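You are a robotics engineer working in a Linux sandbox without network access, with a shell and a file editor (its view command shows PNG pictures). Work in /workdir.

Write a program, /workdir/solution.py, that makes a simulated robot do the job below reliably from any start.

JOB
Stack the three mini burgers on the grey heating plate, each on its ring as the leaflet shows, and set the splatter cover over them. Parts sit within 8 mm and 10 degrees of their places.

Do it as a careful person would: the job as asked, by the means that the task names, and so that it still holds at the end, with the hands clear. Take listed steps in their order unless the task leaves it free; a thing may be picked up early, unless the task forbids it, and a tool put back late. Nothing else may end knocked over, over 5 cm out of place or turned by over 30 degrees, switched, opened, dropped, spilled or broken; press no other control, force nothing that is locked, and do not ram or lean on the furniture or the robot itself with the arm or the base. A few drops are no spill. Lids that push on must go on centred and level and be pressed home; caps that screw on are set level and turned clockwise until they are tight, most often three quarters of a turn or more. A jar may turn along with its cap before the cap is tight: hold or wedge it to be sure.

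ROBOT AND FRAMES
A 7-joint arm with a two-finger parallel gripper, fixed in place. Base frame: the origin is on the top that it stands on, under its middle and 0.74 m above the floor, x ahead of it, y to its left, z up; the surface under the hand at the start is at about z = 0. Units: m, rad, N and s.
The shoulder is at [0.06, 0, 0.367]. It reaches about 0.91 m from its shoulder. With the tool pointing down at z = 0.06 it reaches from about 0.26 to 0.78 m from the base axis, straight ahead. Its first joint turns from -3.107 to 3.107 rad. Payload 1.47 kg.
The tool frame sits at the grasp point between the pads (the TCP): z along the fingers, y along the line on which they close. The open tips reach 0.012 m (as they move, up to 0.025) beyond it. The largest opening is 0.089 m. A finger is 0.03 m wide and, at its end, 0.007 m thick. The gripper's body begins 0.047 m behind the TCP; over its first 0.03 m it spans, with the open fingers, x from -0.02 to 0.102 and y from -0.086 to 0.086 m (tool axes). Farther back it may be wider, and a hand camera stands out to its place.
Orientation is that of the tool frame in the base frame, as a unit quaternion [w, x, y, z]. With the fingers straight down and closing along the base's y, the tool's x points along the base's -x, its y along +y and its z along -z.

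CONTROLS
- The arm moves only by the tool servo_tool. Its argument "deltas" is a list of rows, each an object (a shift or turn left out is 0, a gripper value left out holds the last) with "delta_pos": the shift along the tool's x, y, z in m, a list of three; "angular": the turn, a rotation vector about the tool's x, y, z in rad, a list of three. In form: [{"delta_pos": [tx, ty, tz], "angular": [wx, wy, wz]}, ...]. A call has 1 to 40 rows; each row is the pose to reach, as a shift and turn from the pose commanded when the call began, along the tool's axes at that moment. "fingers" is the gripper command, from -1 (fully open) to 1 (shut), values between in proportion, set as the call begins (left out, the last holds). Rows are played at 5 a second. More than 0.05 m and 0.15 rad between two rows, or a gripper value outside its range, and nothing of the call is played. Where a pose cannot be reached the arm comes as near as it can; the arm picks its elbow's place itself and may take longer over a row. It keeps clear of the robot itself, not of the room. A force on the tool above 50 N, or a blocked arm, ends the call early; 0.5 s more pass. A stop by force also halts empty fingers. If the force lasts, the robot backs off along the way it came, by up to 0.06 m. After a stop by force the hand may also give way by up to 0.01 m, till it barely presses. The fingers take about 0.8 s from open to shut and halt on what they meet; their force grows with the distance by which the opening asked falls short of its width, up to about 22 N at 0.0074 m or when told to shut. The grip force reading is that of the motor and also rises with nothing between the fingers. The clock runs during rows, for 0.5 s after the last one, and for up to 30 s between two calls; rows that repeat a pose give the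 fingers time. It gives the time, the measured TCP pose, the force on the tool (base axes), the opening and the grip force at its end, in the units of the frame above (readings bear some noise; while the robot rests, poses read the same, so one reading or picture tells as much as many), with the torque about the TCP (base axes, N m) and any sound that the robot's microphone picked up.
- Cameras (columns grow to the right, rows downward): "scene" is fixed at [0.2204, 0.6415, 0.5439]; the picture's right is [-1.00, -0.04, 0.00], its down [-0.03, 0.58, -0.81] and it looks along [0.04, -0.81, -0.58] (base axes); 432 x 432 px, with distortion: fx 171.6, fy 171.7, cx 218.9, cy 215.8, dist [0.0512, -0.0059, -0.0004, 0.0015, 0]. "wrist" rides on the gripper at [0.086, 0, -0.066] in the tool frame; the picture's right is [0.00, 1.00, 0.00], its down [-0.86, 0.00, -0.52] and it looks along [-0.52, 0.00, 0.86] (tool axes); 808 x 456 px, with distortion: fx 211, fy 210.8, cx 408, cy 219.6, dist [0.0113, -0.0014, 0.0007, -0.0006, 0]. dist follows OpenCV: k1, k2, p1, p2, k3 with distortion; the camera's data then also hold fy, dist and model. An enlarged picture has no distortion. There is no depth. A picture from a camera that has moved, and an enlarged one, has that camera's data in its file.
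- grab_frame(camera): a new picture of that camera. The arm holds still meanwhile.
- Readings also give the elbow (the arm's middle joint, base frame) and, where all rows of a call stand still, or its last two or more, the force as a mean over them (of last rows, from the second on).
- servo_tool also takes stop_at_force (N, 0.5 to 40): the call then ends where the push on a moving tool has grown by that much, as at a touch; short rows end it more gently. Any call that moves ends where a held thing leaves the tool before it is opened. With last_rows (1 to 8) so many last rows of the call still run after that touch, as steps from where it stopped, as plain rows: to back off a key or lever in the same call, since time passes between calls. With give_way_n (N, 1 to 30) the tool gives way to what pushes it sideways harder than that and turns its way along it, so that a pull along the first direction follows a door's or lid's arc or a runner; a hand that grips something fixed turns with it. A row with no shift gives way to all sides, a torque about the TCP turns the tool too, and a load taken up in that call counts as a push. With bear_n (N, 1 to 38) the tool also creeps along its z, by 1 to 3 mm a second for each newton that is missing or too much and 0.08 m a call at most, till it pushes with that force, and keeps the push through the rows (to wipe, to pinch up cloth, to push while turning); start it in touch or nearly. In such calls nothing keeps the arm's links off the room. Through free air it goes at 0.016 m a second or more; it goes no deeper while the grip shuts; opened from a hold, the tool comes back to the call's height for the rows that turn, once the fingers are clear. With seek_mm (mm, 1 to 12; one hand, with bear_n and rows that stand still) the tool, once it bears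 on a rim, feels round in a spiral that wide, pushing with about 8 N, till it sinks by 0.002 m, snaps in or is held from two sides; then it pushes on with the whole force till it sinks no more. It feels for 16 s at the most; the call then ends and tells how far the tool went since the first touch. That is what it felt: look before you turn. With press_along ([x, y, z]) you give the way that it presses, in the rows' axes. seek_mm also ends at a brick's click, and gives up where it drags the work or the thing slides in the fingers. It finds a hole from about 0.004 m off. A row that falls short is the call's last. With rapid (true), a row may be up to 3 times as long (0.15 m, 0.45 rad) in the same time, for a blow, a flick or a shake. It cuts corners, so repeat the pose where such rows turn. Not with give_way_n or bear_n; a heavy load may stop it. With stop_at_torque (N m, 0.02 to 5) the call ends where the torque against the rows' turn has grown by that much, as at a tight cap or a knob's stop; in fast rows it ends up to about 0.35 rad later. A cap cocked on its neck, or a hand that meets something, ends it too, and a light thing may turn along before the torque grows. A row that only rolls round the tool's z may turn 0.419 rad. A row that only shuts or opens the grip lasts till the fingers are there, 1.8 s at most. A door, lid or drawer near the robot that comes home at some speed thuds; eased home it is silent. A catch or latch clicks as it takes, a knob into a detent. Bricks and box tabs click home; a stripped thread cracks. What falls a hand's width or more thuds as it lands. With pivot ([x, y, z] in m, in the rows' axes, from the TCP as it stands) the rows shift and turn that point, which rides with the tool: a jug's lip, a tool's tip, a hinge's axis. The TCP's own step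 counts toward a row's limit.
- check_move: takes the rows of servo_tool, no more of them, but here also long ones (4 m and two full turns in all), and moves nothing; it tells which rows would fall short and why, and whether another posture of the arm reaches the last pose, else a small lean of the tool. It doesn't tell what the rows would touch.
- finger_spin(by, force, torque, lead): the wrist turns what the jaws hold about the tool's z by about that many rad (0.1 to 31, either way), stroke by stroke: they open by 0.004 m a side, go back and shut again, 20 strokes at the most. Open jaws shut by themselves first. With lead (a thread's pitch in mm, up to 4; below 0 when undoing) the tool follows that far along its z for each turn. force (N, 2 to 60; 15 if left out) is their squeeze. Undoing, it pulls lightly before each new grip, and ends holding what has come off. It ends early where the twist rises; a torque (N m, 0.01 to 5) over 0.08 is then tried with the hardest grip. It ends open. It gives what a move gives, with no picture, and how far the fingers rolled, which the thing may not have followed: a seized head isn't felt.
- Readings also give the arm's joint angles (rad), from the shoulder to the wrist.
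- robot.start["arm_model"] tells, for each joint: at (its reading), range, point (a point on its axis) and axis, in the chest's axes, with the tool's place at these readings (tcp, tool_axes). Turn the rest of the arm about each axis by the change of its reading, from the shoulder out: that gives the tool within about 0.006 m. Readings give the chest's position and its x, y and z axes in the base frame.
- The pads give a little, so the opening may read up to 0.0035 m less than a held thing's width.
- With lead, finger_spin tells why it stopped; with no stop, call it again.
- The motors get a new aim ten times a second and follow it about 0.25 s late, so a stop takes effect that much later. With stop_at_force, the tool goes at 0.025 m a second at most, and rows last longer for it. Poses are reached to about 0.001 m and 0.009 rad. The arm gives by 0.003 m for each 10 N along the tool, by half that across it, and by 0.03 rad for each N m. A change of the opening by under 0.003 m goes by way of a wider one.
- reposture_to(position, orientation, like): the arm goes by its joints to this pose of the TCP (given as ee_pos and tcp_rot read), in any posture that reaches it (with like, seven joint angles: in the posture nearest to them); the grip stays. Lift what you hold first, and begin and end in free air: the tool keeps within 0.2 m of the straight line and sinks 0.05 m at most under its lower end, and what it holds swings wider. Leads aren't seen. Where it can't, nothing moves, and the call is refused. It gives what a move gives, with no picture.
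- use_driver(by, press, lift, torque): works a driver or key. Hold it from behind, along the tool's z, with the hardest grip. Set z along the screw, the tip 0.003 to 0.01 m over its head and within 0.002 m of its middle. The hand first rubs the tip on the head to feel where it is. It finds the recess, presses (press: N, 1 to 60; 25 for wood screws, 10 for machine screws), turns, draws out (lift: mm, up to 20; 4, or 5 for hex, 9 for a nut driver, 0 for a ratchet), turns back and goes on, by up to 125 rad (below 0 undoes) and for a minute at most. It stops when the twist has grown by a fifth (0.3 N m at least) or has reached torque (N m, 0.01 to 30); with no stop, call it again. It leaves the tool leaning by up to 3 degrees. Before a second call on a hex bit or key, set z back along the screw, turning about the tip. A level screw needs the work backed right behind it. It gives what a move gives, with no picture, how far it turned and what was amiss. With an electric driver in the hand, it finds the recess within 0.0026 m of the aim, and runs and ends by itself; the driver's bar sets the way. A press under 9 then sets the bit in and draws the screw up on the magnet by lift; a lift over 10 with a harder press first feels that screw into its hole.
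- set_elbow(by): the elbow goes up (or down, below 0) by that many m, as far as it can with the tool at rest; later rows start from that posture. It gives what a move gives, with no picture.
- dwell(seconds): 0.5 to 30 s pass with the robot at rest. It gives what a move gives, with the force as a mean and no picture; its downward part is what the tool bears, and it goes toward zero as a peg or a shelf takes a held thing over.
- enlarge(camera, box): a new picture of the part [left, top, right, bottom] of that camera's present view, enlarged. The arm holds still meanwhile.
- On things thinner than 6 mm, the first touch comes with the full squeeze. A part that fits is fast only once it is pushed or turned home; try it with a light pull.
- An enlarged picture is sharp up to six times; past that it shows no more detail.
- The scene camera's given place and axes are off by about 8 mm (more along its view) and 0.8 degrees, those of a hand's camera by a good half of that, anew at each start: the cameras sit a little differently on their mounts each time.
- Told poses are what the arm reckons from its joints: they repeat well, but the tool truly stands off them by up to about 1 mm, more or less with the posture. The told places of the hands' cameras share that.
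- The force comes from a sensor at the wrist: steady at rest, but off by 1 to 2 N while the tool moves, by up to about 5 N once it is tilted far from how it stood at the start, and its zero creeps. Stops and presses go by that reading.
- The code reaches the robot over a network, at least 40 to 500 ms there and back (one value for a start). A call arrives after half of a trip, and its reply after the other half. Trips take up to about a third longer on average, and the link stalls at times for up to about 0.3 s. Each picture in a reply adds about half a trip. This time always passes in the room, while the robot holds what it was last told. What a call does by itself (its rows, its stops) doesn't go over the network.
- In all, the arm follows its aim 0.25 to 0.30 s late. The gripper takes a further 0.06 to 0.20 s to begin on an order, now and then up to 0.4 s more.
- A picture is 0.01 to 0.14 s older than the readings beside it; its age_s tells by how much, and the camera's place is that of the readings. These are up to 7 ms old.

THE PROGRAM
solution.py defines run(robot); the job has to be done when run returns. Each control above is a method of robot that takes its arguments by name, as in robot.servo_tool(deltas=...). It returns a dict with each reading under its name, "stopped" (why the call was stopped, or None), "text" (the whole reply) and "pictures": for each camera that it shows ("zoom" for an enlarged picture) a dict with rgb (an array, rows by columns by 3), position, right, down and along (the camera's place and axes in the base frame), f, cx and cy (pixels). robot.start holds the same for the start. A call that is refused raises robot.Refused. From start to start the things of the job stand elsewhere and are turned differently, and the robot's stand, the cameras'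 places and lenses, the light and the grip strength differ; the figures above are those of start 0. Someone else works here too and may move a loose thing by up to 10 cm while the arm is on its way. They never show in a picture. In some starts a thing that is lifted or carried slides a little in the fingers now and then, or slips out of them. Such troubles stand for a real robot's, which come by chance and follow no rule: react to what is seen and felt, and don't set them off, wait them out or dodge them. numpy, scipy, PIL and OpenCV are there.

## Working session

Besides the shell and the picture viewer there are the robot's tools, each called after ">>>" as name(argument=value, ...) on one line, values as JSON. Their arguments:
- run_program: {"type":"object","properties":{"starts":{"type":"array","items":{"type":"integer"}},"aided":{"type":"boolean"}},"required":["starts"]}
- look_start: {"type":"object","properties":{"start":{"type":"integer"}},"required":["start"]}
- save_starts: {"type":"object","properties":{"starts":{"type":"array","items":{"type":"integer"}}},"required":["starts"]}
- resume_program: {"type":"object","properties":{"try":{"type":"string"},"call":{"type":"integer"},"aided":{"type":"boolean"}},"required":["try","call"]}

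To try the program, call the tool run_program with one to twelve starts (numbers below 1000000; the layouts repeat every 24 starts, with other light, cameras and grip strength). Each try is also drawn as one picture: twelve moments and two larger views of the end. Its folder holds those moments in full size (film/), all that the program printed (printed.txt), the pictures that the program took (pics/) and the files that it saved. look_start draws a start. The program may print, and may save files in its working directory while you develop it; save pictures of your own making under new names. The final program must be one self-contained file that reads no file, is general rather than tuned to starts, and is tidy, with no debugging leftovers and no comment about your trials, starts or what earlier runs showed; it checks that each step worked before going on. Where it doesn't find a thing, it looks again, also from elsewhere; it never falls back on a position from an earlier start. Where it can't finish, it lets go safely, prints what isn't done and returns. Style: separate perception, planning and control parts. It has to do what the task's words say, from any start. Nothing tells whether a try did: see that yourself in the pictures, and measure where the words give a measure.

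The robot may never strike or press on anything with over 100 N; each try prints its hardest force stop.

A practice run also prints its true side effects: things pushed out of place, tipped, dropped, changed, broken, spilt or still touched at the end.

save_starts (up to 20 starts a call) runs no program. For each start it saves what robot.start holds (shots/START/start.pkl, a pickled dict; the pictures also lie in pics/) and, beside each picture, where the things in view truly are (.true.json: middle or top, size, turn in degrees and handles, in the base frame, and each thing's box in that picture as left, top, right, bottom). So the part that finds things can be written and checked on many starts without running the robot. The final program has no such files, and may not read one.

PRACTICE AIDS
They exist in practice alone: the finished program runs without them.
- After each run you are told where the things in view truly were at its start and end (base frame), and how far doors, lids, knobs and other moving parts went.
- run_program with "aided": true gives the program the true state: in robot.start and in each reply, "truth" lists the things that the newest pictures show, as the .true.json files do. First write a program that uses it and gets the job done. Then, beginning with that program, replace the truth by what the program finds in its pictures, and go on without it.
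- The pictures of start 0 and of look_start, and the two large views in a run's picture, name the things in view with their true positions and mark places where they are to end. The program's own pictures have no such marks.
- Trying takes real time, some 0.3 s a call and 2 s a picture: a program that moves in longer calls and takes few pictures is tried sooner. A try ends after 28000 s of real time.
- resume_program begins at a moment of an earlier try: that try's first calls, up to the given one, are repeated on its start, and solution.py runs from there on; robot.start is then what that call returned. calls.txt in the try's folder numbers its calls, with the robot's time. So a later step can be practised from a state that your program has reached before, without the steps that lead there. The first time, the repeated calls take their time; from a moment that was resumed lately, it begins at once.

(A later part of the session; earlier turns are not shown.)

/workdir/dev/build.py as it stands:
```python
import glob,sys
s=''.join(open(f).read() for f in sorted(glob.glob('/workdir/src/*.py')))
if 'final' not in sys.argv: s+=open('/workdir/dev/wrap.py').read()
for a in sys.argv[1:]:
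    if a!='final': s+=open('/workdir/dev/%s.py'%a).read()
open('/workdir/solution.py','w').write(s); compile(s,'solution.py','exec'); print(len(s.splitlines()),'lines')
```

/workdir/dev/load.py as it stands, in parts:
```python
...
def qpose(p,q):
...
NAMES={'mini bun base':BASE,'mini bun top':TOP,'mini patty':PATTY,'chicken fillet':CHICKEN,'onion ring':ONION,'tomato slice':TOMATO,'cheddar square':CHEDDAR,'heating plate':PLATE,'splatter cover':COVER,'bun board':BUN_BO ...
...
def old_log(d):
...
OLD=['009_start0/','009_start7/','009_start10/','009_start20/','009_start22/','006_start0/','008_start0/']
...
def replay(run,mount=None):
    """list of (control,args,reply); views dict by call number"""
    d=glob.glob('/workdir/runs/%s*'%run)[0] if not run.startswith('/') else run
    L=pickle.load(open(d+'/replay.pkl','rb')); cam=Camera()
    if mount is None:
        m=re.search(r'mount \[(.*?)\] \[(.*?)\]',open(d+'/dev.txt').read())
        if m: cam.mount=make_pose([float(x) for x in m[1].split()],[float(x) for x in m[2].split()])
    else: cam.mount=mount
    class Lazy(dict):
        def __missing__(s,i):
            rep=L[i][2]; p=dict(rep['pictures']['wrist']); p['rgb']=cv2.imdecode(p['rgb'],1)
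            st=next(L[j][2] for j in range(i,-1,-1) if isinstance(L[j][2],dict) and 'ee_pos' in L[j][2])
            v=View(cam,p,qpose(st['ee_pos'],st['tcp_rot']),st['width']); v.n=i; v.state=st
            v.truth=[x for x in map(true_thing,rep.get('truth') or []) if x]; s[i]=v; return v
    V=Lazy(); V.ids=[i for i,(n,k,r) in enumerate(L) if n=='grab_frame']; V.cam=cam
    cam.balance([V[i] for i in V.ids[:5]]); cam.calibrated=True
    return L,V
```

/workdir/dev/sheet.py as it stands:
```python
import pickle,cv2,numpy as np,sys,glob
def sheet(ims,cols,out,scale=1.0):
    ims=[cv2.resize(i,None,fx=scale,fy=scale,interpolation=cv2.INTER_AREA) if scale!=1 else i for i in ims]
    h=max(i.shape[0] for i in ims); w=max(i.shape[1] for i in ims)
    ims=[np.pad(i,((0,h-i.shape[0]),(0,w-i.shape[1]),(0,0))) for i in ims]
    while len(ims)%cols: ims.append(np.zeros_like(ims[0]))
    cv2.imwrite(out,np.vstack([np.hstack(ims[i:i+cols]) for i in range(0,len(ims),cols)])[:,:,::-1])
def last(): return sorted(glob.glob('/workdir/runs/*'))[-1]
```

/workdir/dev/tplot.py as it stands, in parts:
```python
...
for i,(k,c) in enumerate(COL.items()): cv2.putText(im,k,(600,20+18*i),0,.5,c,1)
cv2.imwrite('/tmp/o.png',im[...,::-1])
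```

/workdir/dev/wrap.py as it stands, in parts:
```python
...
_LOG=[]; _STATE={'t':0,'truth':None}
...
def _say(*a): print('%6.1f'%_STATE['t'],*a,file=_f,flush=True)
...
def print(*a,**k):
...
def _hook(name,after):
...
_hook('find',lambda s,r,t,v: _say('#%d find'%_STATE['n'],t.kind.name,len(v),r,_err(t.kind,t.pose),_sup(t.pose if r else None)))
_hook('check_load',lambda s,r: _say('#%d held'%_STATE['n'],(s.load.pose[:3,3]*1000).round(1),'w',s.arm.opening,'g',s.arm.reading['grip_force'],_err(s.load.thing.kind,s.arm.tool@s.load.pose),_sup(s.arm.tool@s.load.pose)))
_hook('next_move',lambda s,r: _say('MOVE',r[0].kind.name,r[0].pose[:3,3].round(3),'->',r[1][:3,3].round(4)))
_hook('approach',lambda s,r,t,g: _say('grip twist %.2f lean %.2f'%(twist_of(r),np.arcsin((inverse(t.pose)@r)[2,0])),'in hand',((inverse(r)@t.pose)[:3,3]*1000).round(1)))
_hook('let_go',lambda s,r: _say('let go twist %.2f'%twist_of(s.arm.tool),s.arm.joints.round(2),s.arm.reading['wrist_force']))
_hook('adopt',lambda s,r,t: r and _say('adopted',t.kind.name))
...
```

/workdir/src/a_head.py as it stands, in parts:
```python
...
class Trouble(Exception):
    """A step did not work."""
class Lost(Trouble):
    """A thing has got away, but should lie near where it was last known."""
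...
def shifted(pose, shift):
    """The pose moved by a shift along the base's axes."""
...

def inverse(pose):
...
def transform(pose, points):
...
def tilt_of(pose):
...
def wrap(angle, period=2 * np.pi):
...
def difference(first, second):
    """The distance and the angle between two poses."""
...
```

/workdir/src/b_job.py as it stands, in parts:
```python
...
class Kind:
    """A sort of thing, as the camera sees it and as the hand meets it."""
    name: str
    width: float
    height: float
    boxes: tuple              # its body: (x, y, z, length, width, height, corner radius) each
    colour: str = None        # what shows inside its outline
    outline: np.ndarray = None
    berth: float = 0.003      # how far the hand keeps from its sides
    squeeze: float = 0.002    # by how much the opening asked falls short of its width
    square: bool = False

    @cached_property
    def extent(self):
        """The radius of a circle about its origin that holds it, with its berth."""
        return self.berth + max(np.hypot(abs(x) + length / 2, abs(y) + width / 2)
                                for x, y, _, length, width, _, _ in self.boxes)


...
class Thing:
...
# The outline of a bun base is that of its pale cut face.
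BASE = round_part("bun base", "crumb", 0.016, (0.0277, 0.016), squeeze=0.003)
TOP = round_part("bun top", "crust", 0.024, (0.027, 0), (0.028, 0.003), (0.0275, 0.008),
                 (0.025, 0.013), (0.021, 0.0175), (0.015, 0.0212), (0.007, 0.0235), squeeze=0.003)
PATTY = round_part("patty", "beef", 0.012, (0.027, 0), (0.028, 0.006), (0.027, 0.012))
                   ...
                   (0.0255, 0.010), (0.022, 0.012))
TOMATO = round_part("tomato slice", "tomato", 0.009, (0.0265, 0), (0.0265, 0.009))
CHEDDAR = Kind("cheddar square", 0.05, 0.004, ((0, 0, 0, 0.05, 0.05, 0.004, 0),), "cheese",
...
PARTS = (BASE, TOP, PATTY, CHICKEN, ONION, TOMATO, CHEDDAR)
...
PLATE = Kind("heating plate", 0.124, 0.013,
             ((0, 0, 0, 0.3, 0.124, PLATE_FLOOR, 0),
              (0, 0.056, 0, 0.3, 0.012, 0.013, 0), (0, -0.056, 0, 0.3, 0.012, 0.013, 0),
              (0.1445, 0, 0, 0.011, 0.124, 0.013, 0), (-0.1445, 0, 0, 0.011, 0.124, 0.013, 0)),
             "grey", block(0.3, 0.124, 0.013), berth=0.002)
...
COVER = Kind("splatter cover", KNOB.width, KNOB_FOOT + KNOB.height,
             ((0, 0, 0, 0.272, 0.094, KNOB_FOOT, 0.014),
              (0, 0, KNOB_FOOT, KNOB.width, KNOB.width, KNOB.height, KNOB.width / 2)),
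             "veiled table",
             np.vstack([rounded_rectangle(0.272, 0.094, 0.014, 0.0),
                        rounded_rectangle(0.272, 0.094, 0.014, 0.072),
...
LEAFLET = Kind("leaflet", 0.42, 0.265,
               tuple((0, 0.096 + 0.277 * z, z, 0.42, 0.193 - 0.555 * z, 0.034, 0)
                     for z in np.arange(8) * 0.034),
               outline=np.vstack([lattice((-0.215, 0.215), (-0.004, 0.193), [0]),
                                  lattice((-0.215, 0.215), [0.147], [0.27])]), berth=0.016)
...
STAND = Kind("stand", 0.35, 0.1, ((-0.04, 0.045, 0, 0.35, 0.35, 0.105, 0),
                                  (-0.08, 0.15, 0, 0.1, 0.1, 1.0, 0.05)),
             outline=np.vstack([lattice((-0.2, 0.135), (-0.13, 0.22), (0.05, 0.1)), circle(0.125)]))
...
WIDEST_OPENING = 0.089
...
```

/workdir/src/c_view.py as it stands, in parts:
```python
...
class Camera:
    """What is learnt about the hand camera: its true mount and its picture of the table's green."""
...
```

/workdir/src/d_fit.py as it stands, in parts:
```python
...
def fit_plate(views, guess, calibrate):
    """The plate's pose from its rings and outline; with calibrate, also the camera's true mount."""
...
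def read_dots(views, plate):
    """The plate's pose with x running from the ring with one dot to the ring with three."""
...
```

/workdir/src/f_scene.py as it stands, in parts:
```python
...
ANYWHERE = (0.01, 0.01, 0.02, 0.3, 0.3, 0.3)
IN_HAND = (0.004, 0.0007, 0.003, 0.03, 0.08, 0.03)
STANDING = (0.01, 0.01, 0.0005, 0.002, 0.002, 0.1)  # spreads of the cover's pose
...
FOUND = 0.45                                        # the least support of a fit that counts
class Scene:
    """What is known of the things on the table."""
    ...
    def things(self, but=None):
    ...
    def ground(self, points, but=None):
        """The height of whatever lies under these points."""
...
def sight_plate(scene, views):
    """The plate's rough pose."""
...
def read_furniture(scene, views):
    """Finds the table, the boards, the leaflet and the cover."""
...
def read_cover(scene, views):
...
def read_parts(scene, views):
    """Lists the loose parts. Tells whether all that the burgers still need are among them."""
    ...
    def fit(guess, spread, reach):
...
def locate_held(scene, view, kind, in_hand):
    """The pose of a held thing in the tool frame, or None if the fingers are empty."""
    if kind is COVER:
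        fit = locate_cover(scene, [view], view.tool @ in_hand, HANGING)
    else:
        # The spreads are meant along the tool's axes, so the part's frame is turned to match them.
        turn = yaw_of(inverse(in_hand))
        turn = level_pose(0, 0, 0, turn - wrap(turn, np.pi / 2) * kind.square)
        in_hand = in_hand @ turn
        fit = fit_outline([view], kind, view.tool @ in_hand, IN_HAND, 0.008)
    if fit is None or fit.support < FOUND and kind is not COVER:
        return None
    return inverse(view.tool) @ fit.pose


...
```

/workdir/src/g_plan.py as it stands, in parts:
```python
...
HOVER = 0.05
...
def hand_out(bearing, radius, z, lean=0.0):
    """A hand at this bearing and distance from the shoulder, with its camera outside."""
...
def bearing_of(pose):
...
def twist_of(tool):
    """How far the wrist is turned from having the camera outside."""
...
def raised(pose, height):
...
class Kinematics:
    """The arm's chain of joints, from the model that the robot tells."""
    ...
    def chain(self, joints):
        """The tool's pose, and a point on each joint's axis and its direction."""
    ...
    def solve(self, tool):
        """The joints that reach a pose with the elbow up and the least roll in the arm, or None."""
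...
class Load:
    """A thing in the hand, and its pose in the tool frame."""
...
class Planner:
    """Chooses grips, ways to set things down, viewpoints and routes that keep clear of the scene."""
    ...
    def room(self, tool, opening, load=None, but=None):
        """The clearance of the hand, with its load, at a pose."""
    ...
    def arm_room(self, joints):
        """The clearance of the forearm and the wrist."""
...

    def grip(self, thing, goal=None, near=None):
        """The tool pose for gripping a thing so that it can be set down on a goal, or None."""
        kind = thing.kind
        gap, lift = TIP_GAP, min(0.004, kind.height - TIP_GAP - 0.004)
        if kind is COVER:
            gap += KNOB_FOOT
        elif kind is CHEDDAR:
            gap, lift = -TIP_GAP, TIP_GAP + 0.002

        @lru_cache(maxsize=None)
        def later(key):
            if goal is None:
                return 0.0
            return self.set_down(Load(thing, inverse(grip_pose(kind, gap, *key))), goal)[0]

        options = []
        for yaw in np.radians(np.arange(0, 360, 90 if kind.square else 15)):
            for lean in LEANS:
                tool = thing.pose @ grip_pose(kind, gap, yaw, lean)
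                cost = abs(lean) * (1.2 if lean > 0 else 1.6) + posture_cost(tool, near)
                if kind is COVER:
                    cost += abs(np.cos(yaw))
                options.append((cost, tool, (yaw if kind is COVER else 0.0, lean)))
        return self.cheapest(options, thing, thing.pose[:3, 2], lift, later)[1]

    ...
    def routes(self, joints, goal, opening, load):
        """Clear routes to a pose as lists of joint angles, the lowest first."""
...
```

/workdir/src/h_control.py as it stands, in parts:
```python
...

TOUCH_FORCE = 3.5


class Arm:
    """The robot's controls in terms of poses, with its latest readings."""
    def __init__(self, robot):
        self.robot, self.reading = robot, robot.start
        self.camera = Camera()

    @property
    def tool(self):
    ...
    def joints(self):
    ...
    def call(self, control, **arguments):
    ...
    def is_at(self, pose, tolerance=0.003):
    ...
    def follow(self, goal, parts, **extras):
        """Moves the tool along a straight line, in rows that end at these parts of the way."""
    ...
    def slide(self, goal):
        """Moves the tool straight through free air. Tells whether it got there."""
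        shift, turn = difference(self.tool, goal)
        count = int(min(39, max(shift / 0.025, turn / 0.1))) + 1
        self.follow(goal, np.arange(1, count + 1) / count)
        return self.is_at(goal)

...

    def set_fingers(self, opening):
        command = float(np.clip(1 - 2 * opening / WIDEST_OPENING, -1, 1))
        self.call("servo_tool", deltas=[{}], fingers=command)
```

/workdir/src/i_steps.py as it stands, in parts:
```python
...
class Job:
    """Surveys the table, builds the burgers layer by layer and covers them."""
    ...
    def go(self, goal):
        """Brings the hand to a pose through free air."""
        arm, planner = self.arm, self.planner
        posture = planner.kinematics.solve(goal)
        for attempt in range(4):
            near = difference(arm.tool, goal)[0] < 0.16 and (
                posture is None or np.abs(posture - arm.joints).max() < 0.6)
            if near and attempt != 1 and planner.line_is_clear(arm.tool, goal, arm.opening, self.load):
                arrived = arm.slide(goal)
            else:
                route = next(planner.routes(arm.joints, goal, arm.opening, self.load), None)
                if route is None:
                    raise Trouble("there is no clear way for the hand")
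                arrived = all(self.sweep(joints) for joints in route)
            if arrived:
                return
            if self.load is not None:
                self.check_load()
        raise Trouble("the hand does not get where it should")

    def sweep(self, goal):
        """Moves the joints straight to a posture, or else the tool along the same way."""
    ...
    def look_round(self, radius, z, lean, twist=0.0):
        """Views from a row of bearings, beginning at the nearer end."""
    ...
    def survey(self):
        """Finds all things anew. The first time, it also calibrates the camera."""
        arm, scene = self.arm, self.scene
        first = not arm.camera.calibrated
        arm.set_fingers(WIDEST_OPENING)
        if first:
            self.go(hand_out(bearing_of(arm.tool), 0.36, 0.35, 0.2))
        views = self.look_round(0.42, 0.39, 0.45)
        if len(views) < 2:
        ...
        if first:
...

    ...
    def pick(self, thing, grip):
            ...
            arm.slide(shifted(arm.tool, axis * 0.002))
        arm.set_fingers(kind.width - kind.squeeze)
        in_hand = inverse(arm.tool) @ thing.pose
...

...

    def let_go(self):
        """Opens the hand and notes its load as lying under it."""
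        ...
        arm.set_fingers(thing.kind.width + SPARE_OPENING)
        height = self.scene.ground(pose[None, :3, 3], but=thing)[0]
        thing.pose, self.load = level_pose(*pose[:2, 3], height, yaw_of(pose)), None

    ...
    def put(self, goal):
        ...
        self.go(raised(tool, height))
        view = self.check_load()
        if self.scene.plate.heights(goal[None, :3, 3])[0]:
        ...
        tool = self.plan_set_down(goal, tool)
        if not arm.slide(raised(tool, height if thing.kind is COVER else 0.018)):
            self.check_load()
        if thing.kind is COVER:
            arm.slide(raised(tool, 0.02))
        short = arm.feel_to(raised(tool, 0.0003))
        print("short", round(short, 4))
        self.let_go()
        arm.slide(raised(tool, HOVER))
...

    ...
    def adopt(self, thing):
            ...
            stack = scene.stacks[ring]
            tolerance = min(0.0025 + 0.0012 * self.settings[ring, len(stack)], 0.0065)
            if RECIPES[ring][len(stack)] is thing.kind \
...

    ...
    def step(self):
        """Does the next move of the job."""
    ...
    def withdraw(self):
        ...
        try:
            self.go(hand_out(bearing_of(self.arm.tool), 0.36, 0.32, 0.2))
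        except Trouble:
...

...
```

```bash
cd /workdir; for d in runs/011*; do echo $d $(cut -c1-200 $d/dev.txt | tr '\n' '|'); done; cat > /tmp/a.py <<'EOF'
exec(open('/workdir/dev/load.py').read())
for s in range(24):
    st=pickle.load(open(f'/workdir/shots/{s}/start.pkl','rb')); K=Kinematics(st); T=qpose(st['ee_pos'],st['tcp_rot']); P=Planner(K,Scene()); q=np.array(st['joint angles'])
    g=hand_out(bearing_of(T),.36,.35,.2)
    print(s,T[:3,3].round(2),q.round(1),'room %.3f arm %.3f'%(P.room(T,.089),P.arm_room(q)),K.solve(g) is not None,len(list(P.routes(q,g,.089,None))))
EOF
python /tmp/a.py
```

```text
runs/011_start25 33.5 SURVEY 15 plate at [ 0.2728 -0.1993 0.0065] tilt 0 ERR [-0.2 0.7 -0.5] true tilt 0 yawerr 0.3 mount [0.0031 0.0058 0.0113] [ 0.0012 -0.0013 -0.0012]| 33.5 cpu 9.826555968|
runs/011_start26 0.9 #1 survey raised sups []| 0.9 #1 survey raised sups []| 0.9 TROUBLE there is no clear way for the hand| 0.9 cpu 0.641798592|
runs/011_start28 0.9 #1 survey raised sups []| 0.9 #1 survey raised sups []| 0.9 TROUBLE there is no clear way for the hand| 0.9 cpu 0.632126601|
runs/011_start29 0.9 #1 survey raised sups []| 0.9 #1 survey raised sups []| 0.9 TROUBLE there is no clear way for the hand| 0.9 cpu 0.602629383|
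runs/011_start30 40.5 SURVEY 15 plate at [ 0.254 -0.1435 0.0065] tilt 0 ERR [-0. -0.5 -0.5] true tilt 0 yawerr 0.2 mount [0.0051 0.0016 0.0063] [ 0.0024 0. -0.004 ]| 40.5 cpu 10.085368358|
runs/011_start32 27.1 SURVEY 15 plate at [ 0.3111 -0.2048 0.0065] tilt 0 ERR [ 0.1 -0.8 -0.5] true tilt 0 yawerr 0.3 mount [ 0.0006 -0.0006 0.0021] [ 0.0013 -0.0108 0.0026]| 27.1 cpu 9.670005523|
runs/011_start33 37.0 SURVEY 15 plate at [ 0.2908 -0.1994 0.0065] tilt 0 ERR [-0.2 0.6 -0.5] true tilt 0 yawerr -0.4 mount [0.0032 0.0015 0.0131] [ 0.0001 -0.0041 0.0008]| 37.0 cpu 9.739792021|
runs/011_start35 43.8 SURVEY 15 plate at [0.2912 0.0651 0.0065] tilt 0 ERR [ 0.2 0.1 -0.5] true tilt 0 yawerr 0.2 mount [-0.0011 -0.005 0.004 ] [ 0.0082 -0.0009 0.008 ]| 43.8 cpu 10.219006273|
runs/011_start36 1.0 #1 survey raised sups []| 1.0 #1 survey raised sups []| 1.0 TROUBLE there is no clear way for the hand| 1.0 cpu 0.692334887|
0 [ 0.31 -0.19  0.28] [-0.9 -0.5  0.3  2.6  0.2  1.   2.4] room 0.230 arm 0.001 True 0
1 [ 0.37 -0.28  0.34] [-0.9 -0.2  0.1  2.2  0.   1.1  2.4] room 0.313 arm 0.091 True 0
2 [ 0.26 -0.31  0.28] [-1.1 -0.3  0.1  2.5  0.   0.9  2.1] room 0.229 arm 0.066 True 0
3 [0.41 0.11 0.24] [ 1.1 -0.3 -0.8  2.5 -0.3  0.8 -2.6] room 0.223 arm 0.149 True 16
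4 [ 0.18 -0.31  0.32] [-1.3 -0.5  0.1  2.5  0.   1.1  1.9] room 0.245 arm 0.026 True 0
5 [ 0.09 -0.35  0.24] [-1.6 -0.3  0.1  2.6  0.   0.8  1.6] room 0.201 arm 0.075 True 16
6 [ 0.36 -0.27  0.32] [-0.9 -0.2  0.1  2.3  0.   1.1  2.4] room 0.287 arm 0.083 True 0
7 [ 0.42 -0.18  0.31] [-0.7 -0.2  0.3  2.3  0.1  1.   2.6] room 0.299 arm 0.085 True 0
8 [0.46 0.08 0.28] [ 1.5 -0.5 -1.2  2.3 -0.6  1.1 -2.5] room 0.263 arm 0.227 True 16
9 [ 0.12 -0.34  0.24] [-1.5 -0.3  0.1  2.6  0.   0.8  1.7] room 0.196 arm 0.071 True 16
10 [ 0.35 -0.3   0.34] [-0.9 -0.2  0.1  2.2  0.   1.1  2.3] room 0.312 arm 0.091 True 0
11 [ 0.44 -0.13  0.31] [-1.9 -0.9  1.2  2.2  0.8  1.4  2.1] room 0.298 arm 0.140 True 7
12 [0.46 0.07 0.27] [ 1.5 -0.5 -1.2  2.3 -0.6  1.1 -2.5] room 0.261 arm 0.228 True 16
13 [ 0.4  -0.26  0.29] [-0.7 -0.1  0.1  2.2  0.   1.   2.5] room 0.277 arm 0.120 True 0
14 [ 0.35 -0.32  0.3 ] [-0.9 -0.1  0.   2.2  0.   1.   2.3] room 0.277 arm 0.116 True 0
15 [0.38 0.3  0.24] [ 0.6  0.   0.1  2.3 -0.   0.8 -2.4] room 0.225 arm 0.100 True 16
16 [ 0.32 -0.28  0.24] [-0.9 -0.2  0.1  2.5  0.   0.8  2.3] room 0.209 arm 0.099 True 0
17 [ 0.18 -0.49  0.3 ] [-1.3  0.1 -0.1  2.   0.   1.1  1.8] room 0.288 arm 0.177 True 16
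18 [ 0.45 -0.1   0.29] [-1.8 -0.9  1.3  2.3  0.9  1.4  2.2] room 0.273 arm 0.137 True 4
19 [0.46 0.   0.26] [ 1.5 -0.7 -1.3  2.3 -0.7  1.1 -2.6] room 0.246 arm 0.258 True 16
20 [0.19 0.48 0.27] [ 1.2  0.2  0.1  2.  -0.   1.  -1.8] room 0.255 arm 0.065 True 16
21 [ 0.47 -0.25  0.24] [-0.5  0.1 -0.   2.1  0.   0.9  2.6] room 0.230 arm 0.183 True 0
22 [ 0.43 -0.01  0.34] [-1.4 -0.9  1.   2.3  0.7  1.5  2.5] room 0.332 arm 0.052 True 0
23 [0.14 0.35 0.25] [ 1.2 -0.3  0.1  2.5  0.   0.9 -1.8] room 0.107 arm 0.051 True 16
```

```bash
cd /workdir && cat > /tmp/a.py <<'EOF'
exec(open('/workdir/dev/load.py').read())
st=pickle.load(open(f'/workdir/shots/0/start.pkl','rb')); K=Kinematics(st); P=Planner(K,Scene())
print(K.limits.T); print(K.points)
for r,z,l in ((.36,.35,.2),(.42,.39,.45),(.42,.35,.2),(.28,.24,0),(.26,.16,0),(.33,.23,.3),(.22,.13,0),(.3,.28,0),(.4,.28,0),(.4,.34,0)):
    q=[K.solve(hand_out(b,r,z,l)) for b in (-1.4,-1.1,-.8,-.5)]
    print(r,z,l,q[0].round(2) if q[0] is not None else None,[round(P.arm_room(x),3) if x is not None else None for x in q])
L,V=replay('010')
e=np.array([r['elbow'] for n,k,r in L if isinstance(r,dict) and 'elbow' in r]); d=np.hypot(e[:,0]+.08,e[:,1]-.15); print(np.sort(d)[:5])
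q=np.array(L[4][2]['joint angles']); print(L[4][2]['elbow'],K.chain(q)[1][3])
ims=[cv2.resize(cv2.imread(f'/workdir/shots/{s}/pics/000_scene.png'),None,fx=1.1,fy=1.1) for s in (0,1,3,4,8,20)]
cv2.imwrite('/tmp/o.png',np.vstack([np.hstack(ims[:3]),np.hstack(ims[3:])]))
EOF
python /tmp/a.py
```

```text
[[-3.0543 -2.0246 -3.0543 -0.0524 -3.0543 -1.6581 -3.0543]
 [ 3.0543  2.0595  3.0543  3.1591  3.0543  3.1067  3.0543]]
[[ 0.06    0.      0.3671]
 [ 0.06    0.      0.3671]
 [-0.0251  0.1109  0.6246]
 [ 0.0126  0.0836  0.6489]
 [ 0.2577 -0.1373  0.5286]
 [ 0.2577 -0.1373  0.5286]
 [ 0.3126 -0.19    0.4317]]
0.36 0.35 0.2 [-1.4  -0.55 -0.    2.54  0.    0.95 -0.  ] [0.016, -0.007, -0.016, -0.005]
0.42 0.39 0.45 [-1.4  -0.52 -0.    2.51  0.    0.7  -0.  ] [0.02, -0.001, -0.008, 0.001]
0.42 0.35 0.2 [-1.4  -0.33 -0.    2.36  0.    0.9  -0.  ] [0.057, 0.05, 0.048, 0.051]
0.28 0.24 0 [-1.4  -0.56 -0.    2.81  0.    0.89 -0.  ] [0.015, -0.009, -0.018, -0.007]
0.26 0.16 0 [-1.4  -0.38 -0.    2.98  0.    0.55 -0.  ] [0.045, 0.035, 0.031, 0.036]
0.33 0.23 0.3 [-1.4  -0.53 -0.    2.94  0.    0.43 -0.  ] [0.019, -0.002, -0.009, 0.0]
0.22 0.13 0 None [None, None, None, None]
0.3 0.28 0 [-1.4  -0.54 -0.    2.68  0.    1.   -0.  ] [0.017, -0.006, -0.014, -0.004]
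0.4 0.28 0 [-1.4  -0.17 -0.    2.37 -0.    0.94 -0.  ] [0.093, 0.093, 0.093, 0.093]
0.4 0.34 0 [-1.4  -0.24 -0.    2.26 -0.    1.13 -0.  ] [0.077, 0.074, 0.074, 0.075]
[0.1263 0.1266 0.1285 0.1285 0.135 ]
[0.0378, -0.0971, 0.647] [ 0.0378 -0.0976  0.6475]
```

View /tmp/o.png

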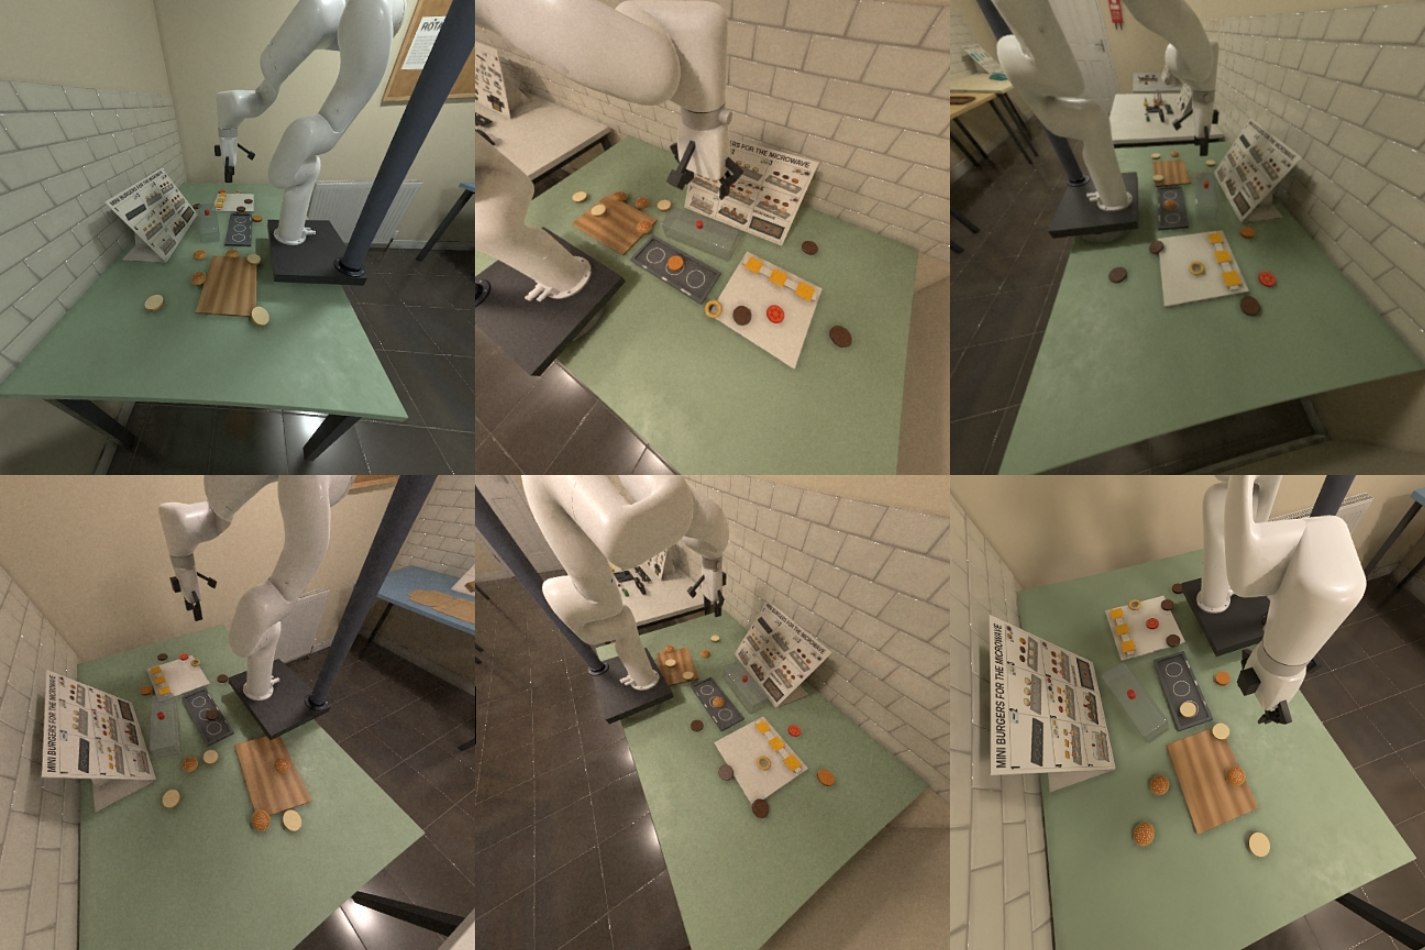

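```bash
cd /workdir && python - <<'EOF'
import re
def sub(f,*pairs):
    p='/workdir/src/%s.py'%f; s=open(p).read()
    for a,b in zip(pairs[::2],pairs[1::2]):
        assert s.count(a)==1,(f,a,s.count(a)); s=s.replace(a,b)
    open(p,'w').write(s)
open('/workdir/dev/ed.py','w').write('''def sub(f,*pairs):
    p='/workdir/src/%s.py'%f; s=open(p).read()
    for a,b in zip(pairs[::2],pairs[1::2]):
        assert s.count(a)==1,(f,a,s.count(a)); s=s.replace(a,b)
    open(p,'w').write(s)
def cut(f,a,b,new):
    """replace from start of a up to start of b"""
    p='/workdir/src/%s.py'%f; s=open(p).read(); i=s.index(a); j=s.index(b,i+1) if b else len(s)
    open(p,'w').write(s[:i]+new+s[j:])
''')
exec(open('/workdir/dev/ed.py').read())
sub('b_job','(-0.08, 0.15, 0, 0.1, 0.1, 1.0, 0.05)','(-0.08, 0.15, 0, 0.07, 0.07, 1.0, 0.035)',
 'squeeze: float = 0.002 ','squeeze: float = 0.003 ',
 '(0.0277, 0.016), squeeze=0.003)','(0.0277, 0.016), squeeze=0.005)','(0.007, 0.0235), squeeze=0.003)','(0.007, 0.0235), squeeze=0.005)',
 '(0.0265, 0), (0.0265, 0.009))','(0.0265, 0), (0.0265, 0.009), squeeze=0.004)')
sub('g_plan','''            if self.room(self.kinematics.chain(joints)[0], opening, load) < least \\
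                    or self.arm_room(joints) < 0:''','''            if self.room(self.kinematics.chain(joints)[0], opening, load) < least \\
                    or self.arm_room(joints) < min(0.0, self.arm_room(start) - 0.002):''')
cut('h_control','    def set_fingers',None,'''    def set_fingers(self, opening, settle=0):
        self.asked = opening
        command = float(np.clip(1 - 2 * opening / WIDEST_OPENING, -1, 1))
        self.call("servo_tool", deltas=[{}] * (1 + settle), fingers=command)

    def grip(self, kind):
        """Shuts the fingers on a thing: hard on the cover's knob, just short of a dent on food."""
        for _ in range(3):
            self.set_fingers(kind.width - self.squeezes[kind], settle=3)
            missing = FOOD_GRIP - self.reading["grip_force"]
            if kind is COVER or abs(missing) < 1.3 or self.reading["stopped"]:
                continue
            change = np.clip(missing / GRIP_RATE, -0.001, 0.0015)
            self.squeezes[kind] = min(self.squeezes[kind] + change, kind.squeeze + 0.003)

    def holds(self):
        """Whether something keeps the fingers from the opening that they were asked for."""
        return self.reading["grip_force"] + GRIP_RATE * (self.opening - self.asked) > 3.0
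''')
cut('h_control','    def grip(self','    def holds','''    def grip(self, kind):
        """Shuts the fingers on a thing: hard on the cover's knob, well short of a dent on food."""
        squeeze = self.squeezes.get(kind, kind.squeeze)
        for _ in range(3):
            self.set_fingers(kind.width - squeeze, settle=3)
            if self.reading["stopped"]:
                self.call("dwell", seconds=1.0)
            missing = FOOD_GRIP - self.reading["grip_force"]
            if kind is COVER or abs(missing) < 1.3:
                self.squeezes[kind] = squeeze
                return
            squeeze += float(np.clip(missing / GRIP_RATE, -0.001, 0.0012))

''')
sub('h_control','TOUCH_FORCE = 3.5\n','TOUCH_FORCE = 3.5\nFOOD_GRIP = 4.3\nGRIP_RATE = 2100.0      # N for each m by which the opening asked falls short\n',
 '        self.camera = Camera()\n','        self.camera = Camera()\n        self.asked, self.squeezes = WIDEST_OPENING, {}\n',
 '''        shift, turn = difference(self.tool, goal)
        count = int(min(39, max(shift / 0.025, turn / 0.1))) + 1
        self.follow(goal, np.arange(1, count + 1) / count)
        return self.is_at(goal)''','''        shift, turn = difference(self.tool, goal)
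        count = int(min(39, max(shift / 0.025, turn / 0.1))) + 1
        self.follow(goal, np.arange(1, count + 1) / count)
        return self.is_at(goal)''')
sub('i_steps','self.go(hand_out(bearing_of(arm.tool), 0.36, 0.35, 0.2))','self.go(hand_out(bearing_of(arm.tool), 0.44, 0.39, 0.45))',
 'self.look_round(0.42, 0.39, 0.45)','self.look_round(0.44, 0.39, 0.45)',
 'self.go(hand_out(bearing_of(self.arm.tool), 0.36, 0.32, 0.2))','self.go(hand_out(bearing_of(self.arm.tool), 0.4, 0.32, 0.2))')
cut('i_steps','        arm.set_fingers(kind.width - kind.squeeze)','    def let_go','''        arm.grip(kind)
        in_hand = inverse(arm.tool) @ thing.pose
        in_hand[1, 3] = 0.0
        self.load = Load(thing, in_hand)
        self.check_load()
        self.carry(shifted(grip, axis * HOVER))

    def check_load(self):
        """Raises a Trouble if the fingers have lost their load."""
        if self.load is not None and not self.arm.holds():
            name = self.load.thing.kind.name
            self.let_go()
            raise Lost(f"the {name} is not in the hand")

    def carry(self, goal):
        """Takes the load a short, straight way."""
        for _ in range(3):
            arrived = self.arm.slide(goal)
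            self.check_load()
            if arrived:
                return
        raise Trouble("the hand does not get where it should")

    def look_at_load(self):
        """Looks how the load sits in the hand, and returns the view."""
        self.check_load()
        view = self.arm.look()
        self.load.pose = locate_held(self.scene, view, self.load.thing.kind, self.load.pose)
        return view

''')
sub('i_steps','''            if arrived:
                return
            if self.load is not None:
                self.check_load()
        raise''','''            self.check_load()
            if arrived:
                return
        raise''','view = self.check_load()','view = self.look_at_load()',
'''        if not arm.slide(raised(tool, height if thing.kind is COVER else 0.018)):
            self.check_load()
        if thing.kind is COVER:
            arm.slide(raised(tool, 0.02))
''','''        if thing.kind is COVER:
            self.carry(raised(tool, height))
        self.carry(raised(tool, 0.018))
''','min(0.0025 + 0.0012 * self.settings[ring, len(stack)], 0.0065)','min(0.003 + 0.001 * self.settings[ring, len(stack)], 0.0065)')
sub('f_scene','"""The pose of a held thing in the tool frame, or None if the fingers are empty."""','"""The pose of a held thing in the tool frame, corrected if the view shows it well."""',
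'''    if fit is None or fit.support < FOUND and kind is not COVER:
        return None''','''    if fit is None or fit.support < FOUND and kind is not COVER:
        return in_hand''','IN_HAND = (0.004, 0.0007, 0.003, 0.03, 0.08, 0.03)','IN_HAND = (0.003, 0.0007, 0.0015, 0.03, 0.08, 0.03)')
s=open('/workdir/dev/wrap.py').read()
s=s.replace("_hook('check_load'","_hook('look_at_load'").replace("_hook('let_go'","""_og=Arm.grip
def _g(s,k):
    n=_STATE['n']; _og(s,k); _say('squeeze',[(round(.0445*(1-a['fingers']),4),r['width'],r['grip_force']) for c,a,r in _LOG[n+1:] if 'fingers' in a])
Arm.grip=_g
_hook('let_go'""")
open('/workdir/dev/wrap.py','w').write(s)
EOF
cat > dev/simplan.py <<'EOF'
"""offline run of the job's planning with perfect perception. usage: simplan.py run-globs"""
exec(open('/workdir/dev/load.py').read())
KN={k.name:k for k in NAMES.values()}; KN['stand']=STAND
def load_scene(d,n=1):
    sc=Scene()
    for name,pose in pickle.load(open(d+'/scene%d.pkl'%n,'rb')):
        if name=='table': sc.table=pose; continue
        t=Thing(KN[name],pose)
        if t.kind in PARTS: sc.loose.append(t)
        elif t.kind is PLATE: sc.plate=t
        elif t.kind is COVER: sc.cover=t
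        elif t.kind is LEAFLET: sc.leaflet=t
        elif t.kind is not STAND: sc.boards.append(t)
    return sc
class FakeArm:
    def __init__(s,K): s.K=K; s.tool=hand_out(0,.44,.39,.45); s.joints=K.solve(s.tool); s.opening=.089; s.reading={'stopped':None}; s.log=[]
    def slide(s,g):
        q=s.K.solve(g); s.tool=g
        if q is None: s.log.append('X')
        else: s.joints=q; s.log.append('s')
        return True
    def feel_to(s,g): s.slide(g); return 0.0
    def swing(s,t,q): s.tool,s.joints=t,q; s.log.append('W'); return True
    def set_fingers(s,o,settle=0): s.opening=o
    def grip(s,k): s.opening=k.width
    def holds(s): return True
    def look(s): return None
follow_parts=lambda *a: None; locate_held=lambda sc,v,k,p: p
class Sim(Job):
    def find(s,t,v): return True
    def check_plate(s,v): pass
    def drop_disturbed(s,v): return False
    def survey(s): raise SystemExit
    def approach(s,t,g):
        r=Job.approach(s,t,g); s.info='%-14s %s tilt %2.0f grip tw %5.2f ln %5.2f'%(t.kind.name,t.pose[:2,3].round(2),np.degrees(tilt_of(t.pose)),twist_of(r),np.arcsin((inverse(t.pose)@r)[2,0])); return r
    def let_go(s):
        s.info+=' | put tw %5.2f q %s'%(twist_of(s.arm.tool),s.arm.joints.round(1)); Job.let_go(s)
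def simulate(d,verbose):
    class R: start=pickle.load(open('/workdir/shots/0/start.pkl','rb'))
    j=Sim(R); j.scene=j.planner.scene=load_scene(d); j.arm=FakeArm(j.planner.kinematics); t00=time.time(); n=0; mx=0
    while not j.covered and n<30:
        t0=time.time(); j.arm.log=[]; n+=1; j.info=''
        try: j.step()
        except Trouble as e: print(os.path.basename(d),'move',n,'TROUBLE',e,j.info); return j
        if verbose: print(n,j.info,''.join(j.arm.log),'%.1fs'%(time.time()-t0))
        elif 'X' in j.arm.log: print('   unreachable',n,j.info,''.join(j.arm.log))
    print(os.path.basename(d),'moves',n,'covered',j.covered,'cpu %.0f'%(time.time()-t00)); return j
if sys.argv[0].endswith('simplan.py'):
    for a in sys.argv[1:]:
        for d in sorted(glob.glob('/workdir/runs/%s*'%a)):
            if os.path.exists(d+'/scene1.pkl'): simulate(d,'-v' in sys.argv)
EOF
cat > /tmp/a.py <<'EOF'
exec(open('/workdir/dev/load.py').read())
for d in OLD[:5]+['010_start3/']:
    if d[:3]=='009': views=old_log(d)[:9]
    else: L,V=replay('010'); views=[V[i] for i in V.ids[:8]]
    sc=Scene(); sc.plate=Thing(PLATE,sight_plate(sc,views[:5])); sc.plate.pose=read_dots(views[5:],fit_plate(views,sc.plate.pose,False).pose); read_furniture(sc,views); read_cover(sc,views); print(d,read_parts(sc,views))
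    pickle.dump([(t.kind.name,t.pose) for t in sc.things()]+[('table',sc.table)],open('/workdir/runs/'+d+'scene1.pkl','wb'))
EOF
python /tmp/a.py; python dev/build.py survey_only; (python dev/simplan.py 009 010 > /tmp/s1.txt 2>&1 &) ; python dev/simplan.py 011; sleep 20; cat /tmp/s1.txt
```

```text
009_start0/ False
009_start7/ True
009_start10/ True
009_start20/ True
009_start22/ True
010_start3/ True
1793 lines
short 0.0
short 0.0
short 0.0
short 0.0
short 0.0
short 0.0
short 0.0
short 0.0
short 0.0
short 0.0
short 0.0
short 0.0
short 0.0
short 0.0
short 0.0
short 0.0
short 0.0
short 0.0
short 0.0
short 0.0
short 0.0
short 0.0
short 0.0
short 0.0
short 0.0
short 0.0
short 0.0
short 0.0
short 0.0
short 0.0
011_start25 moves 30 covered False cpu 45
short 0.0
short 0.0
short 0.0
short 0.0
short 0.0
short 0.0
short 0.0
short 0.0
short 0.0
short 0.0
short 0.0
short 0.0
short 0.0
short 0.0
short 0.0
short 0.0
011_start30 move 17 TROUBLE there is no clear way for the hand splatter cover [ 0.42 -0.16] tilt  0 grip tw  0.45 ln  0.00
short 0.0
short 0.0
short 0.0
short 0.0
short 0.0
short 0.0
short 0.0
short 0.0
short 0.0
short 0.0
short 0.0
short 0.0
short 0.0
short 0.0
short 0.0
short 0.0
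short 0.0
short 0.0
short 0.0
short 0.0
short 0.0
short 0.0
short 0.0
short 0.0
short 0.0
short 0.0
short 0.0
short 0.0
short 0.0
short 0.0
011_start32 moves 30 covered False cpu 25
short 0.0
short 0.0
short 0.0
short 0.0
short 0.0
short 0.0
short 0.0
short 0.0
short 0.0
short 0.0
short 0.0
short 0.0
short 0.0
short 0.0
short 0.0
short 0.0
short 0.0
short 0.0
short 0.0
short 0.0
short 0.0
short 0.0
short 0.0
short 0.0
short 0.0
short 0.0
short 0.0
short 0.0
short 0.0
short 0.0
011_start33 moves 30 covered False cpu 28
short 0.0
short 0.0
short 0.0
short 0.0
short 0.0
short 0.0
short 0.0
short 0.0
short 0.0
short 0.0
short 0.0
short 0.0
short 0.0
short 0.0
short 0.0
short 0.0
short 0.0
short 0.0
short 0.0
short 0.0
short 0.0
short 0.0
short 0.0
short 0.0
short 0.0
short 0.0
short 0.0
short 0.0
short 0.0
short 0.0
011_start35 moves 30 covered False cpu 36
short 0.0
short 0.0
short 0.0
009_start0 move 4 TROUBLE there is no clear way for the hand 
short 0.0
short 0.0
short 0.0
short 0.0
short 0.0
short 0.0
short 0.0
short 0.0
short 0.0
short 0.0
short 0.0
short 0.0
short 0.0
short 0.0
short 0.0
short 0.0
short 0.0
short 0.0
short 0.0
short 0.0
short 0.0
short 0.0
short 0.0
short 0.0
short 0.0
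short 0.0
short 0.0
short 0.0
short 0.0
short 0.0
009_start10 moves 30 covered False cpu 28
short 0.0
short 0.0
short 0.0
short 0.0
short 0.0
short 0.0
short 0.0
short 0.0
short 0.0
short 0.0
short 0.0
short 0.0
short 0.0
short 0.0
short 0.0
short 0.0
short 0.0
short 0.0
short 0.0
short 0.0
short 0.0
short 0.0
short 0.0
short 0.0
short 0.0
short 0.0
short 0.0
short 0.0
short 0.0
short 0.0
009_start20 moves 30 covered False cpu 37
short 0.0
short 0.0
short 0.0
short 0.0
009_start22 move 5 TROUBLE no part for the next step can be found or gripped 
short 0.0
short 0.0
short 0.0
short 0.0
short 0.0
short 0.0
short 0.0
short 0.0
short 0.0
short 0.0
short 0.0
short 0.0
short 0.0
short 0.0
short 0.0
short 0.0
short 0.0
short 0.0
short 0.0
short 0.0
short 0.0
short 0.0
short 0.0
short 0.0
short 0.0
short 0.0
short 0.0
short 0.0
short 0.0
short 0.0
009_start7 moves 30 covered False cpu 14
short 0.0
short 0.0
short 0.0
short 0.0
short 0.0
short 0.0
short 0.0
short 0.0
short 0.0
short 0.0
short 0.0
short 0.0
short 0.0
short 0.0
short 0.0
short 0.0
short 0.0
short 0.0
short 0.0
short 0.0
short 0.0
short 0.0
short 0.0
short 0.0
short 0.0
short 0.0
short 0.0
short 0.0
short 0.0
short 0.0
010_start3 moves 30 covered False cpu 51
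```

```bash
cd /workdir && python - <<'EOF'
exec(open('/workdir/dev/ed.py').read())
sub('i_steps','''        short = arm.feel_to(raised(tool, 0.0003))
        print("short", round(short, 4))
''','''        arm.feel_to(raised(tool, 0.0003))
''','''        height = self.scene.ground(pose[None, :3, 3], but=thing)[0]
''','''        foot = COVER.outline[COVER.outline[:, 2] == 0] if thing.kind is COVER else np.zeros((1, 3))
        height = np.median(self.scene.ground(transform(pose, foot), but=thing))
''')
s=open('/workdir/dev/wrap.py').read()
s=s.replace("Arm.grip=_g\n","""Arm.grip=_g
_of=Arm.feel_to
def _ft(s,g):
    r=_of(s,g)
    if r: _say('short %.4f'%r)
    return r
Arm.feel_to=_ft
""")
open('/workdir/dev/wrap.py','w').write(s)
EOF
python dev/build.py survey_only;  (python dev/simplan.py 009 010 > /tmp/s1.txt 2>&1 &) ; python dev/simplan.py 011; sleep 5; cat /tmp/s1.txt
```

```text
1799 lines
011_start25 moves 17 covered True cpu 40
011_start30 move 17 TROUBLE there is no clear way for the hand splatter cover [ 0.42 -0.16] tilt  0 grip tw  0.45 ln  0.00
011_start32 moves 17 covered True cpu 22
011_start33 moves 17 covered True cpu 28
011_start35 moves 18 covered True cpu 37
009_start0 move 4 TROUBLE there is no clear way for the hand 
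009_start10 moves 17 covered True cpu 23
009_start20 moves 16 covered True cpu 34
009_start22 move 5 TROUBLE no part for the next step can be found or gripped 
009_start7 moves 17 covered True cpu 13
010_start3 moves 17 covered True cpu 52
```

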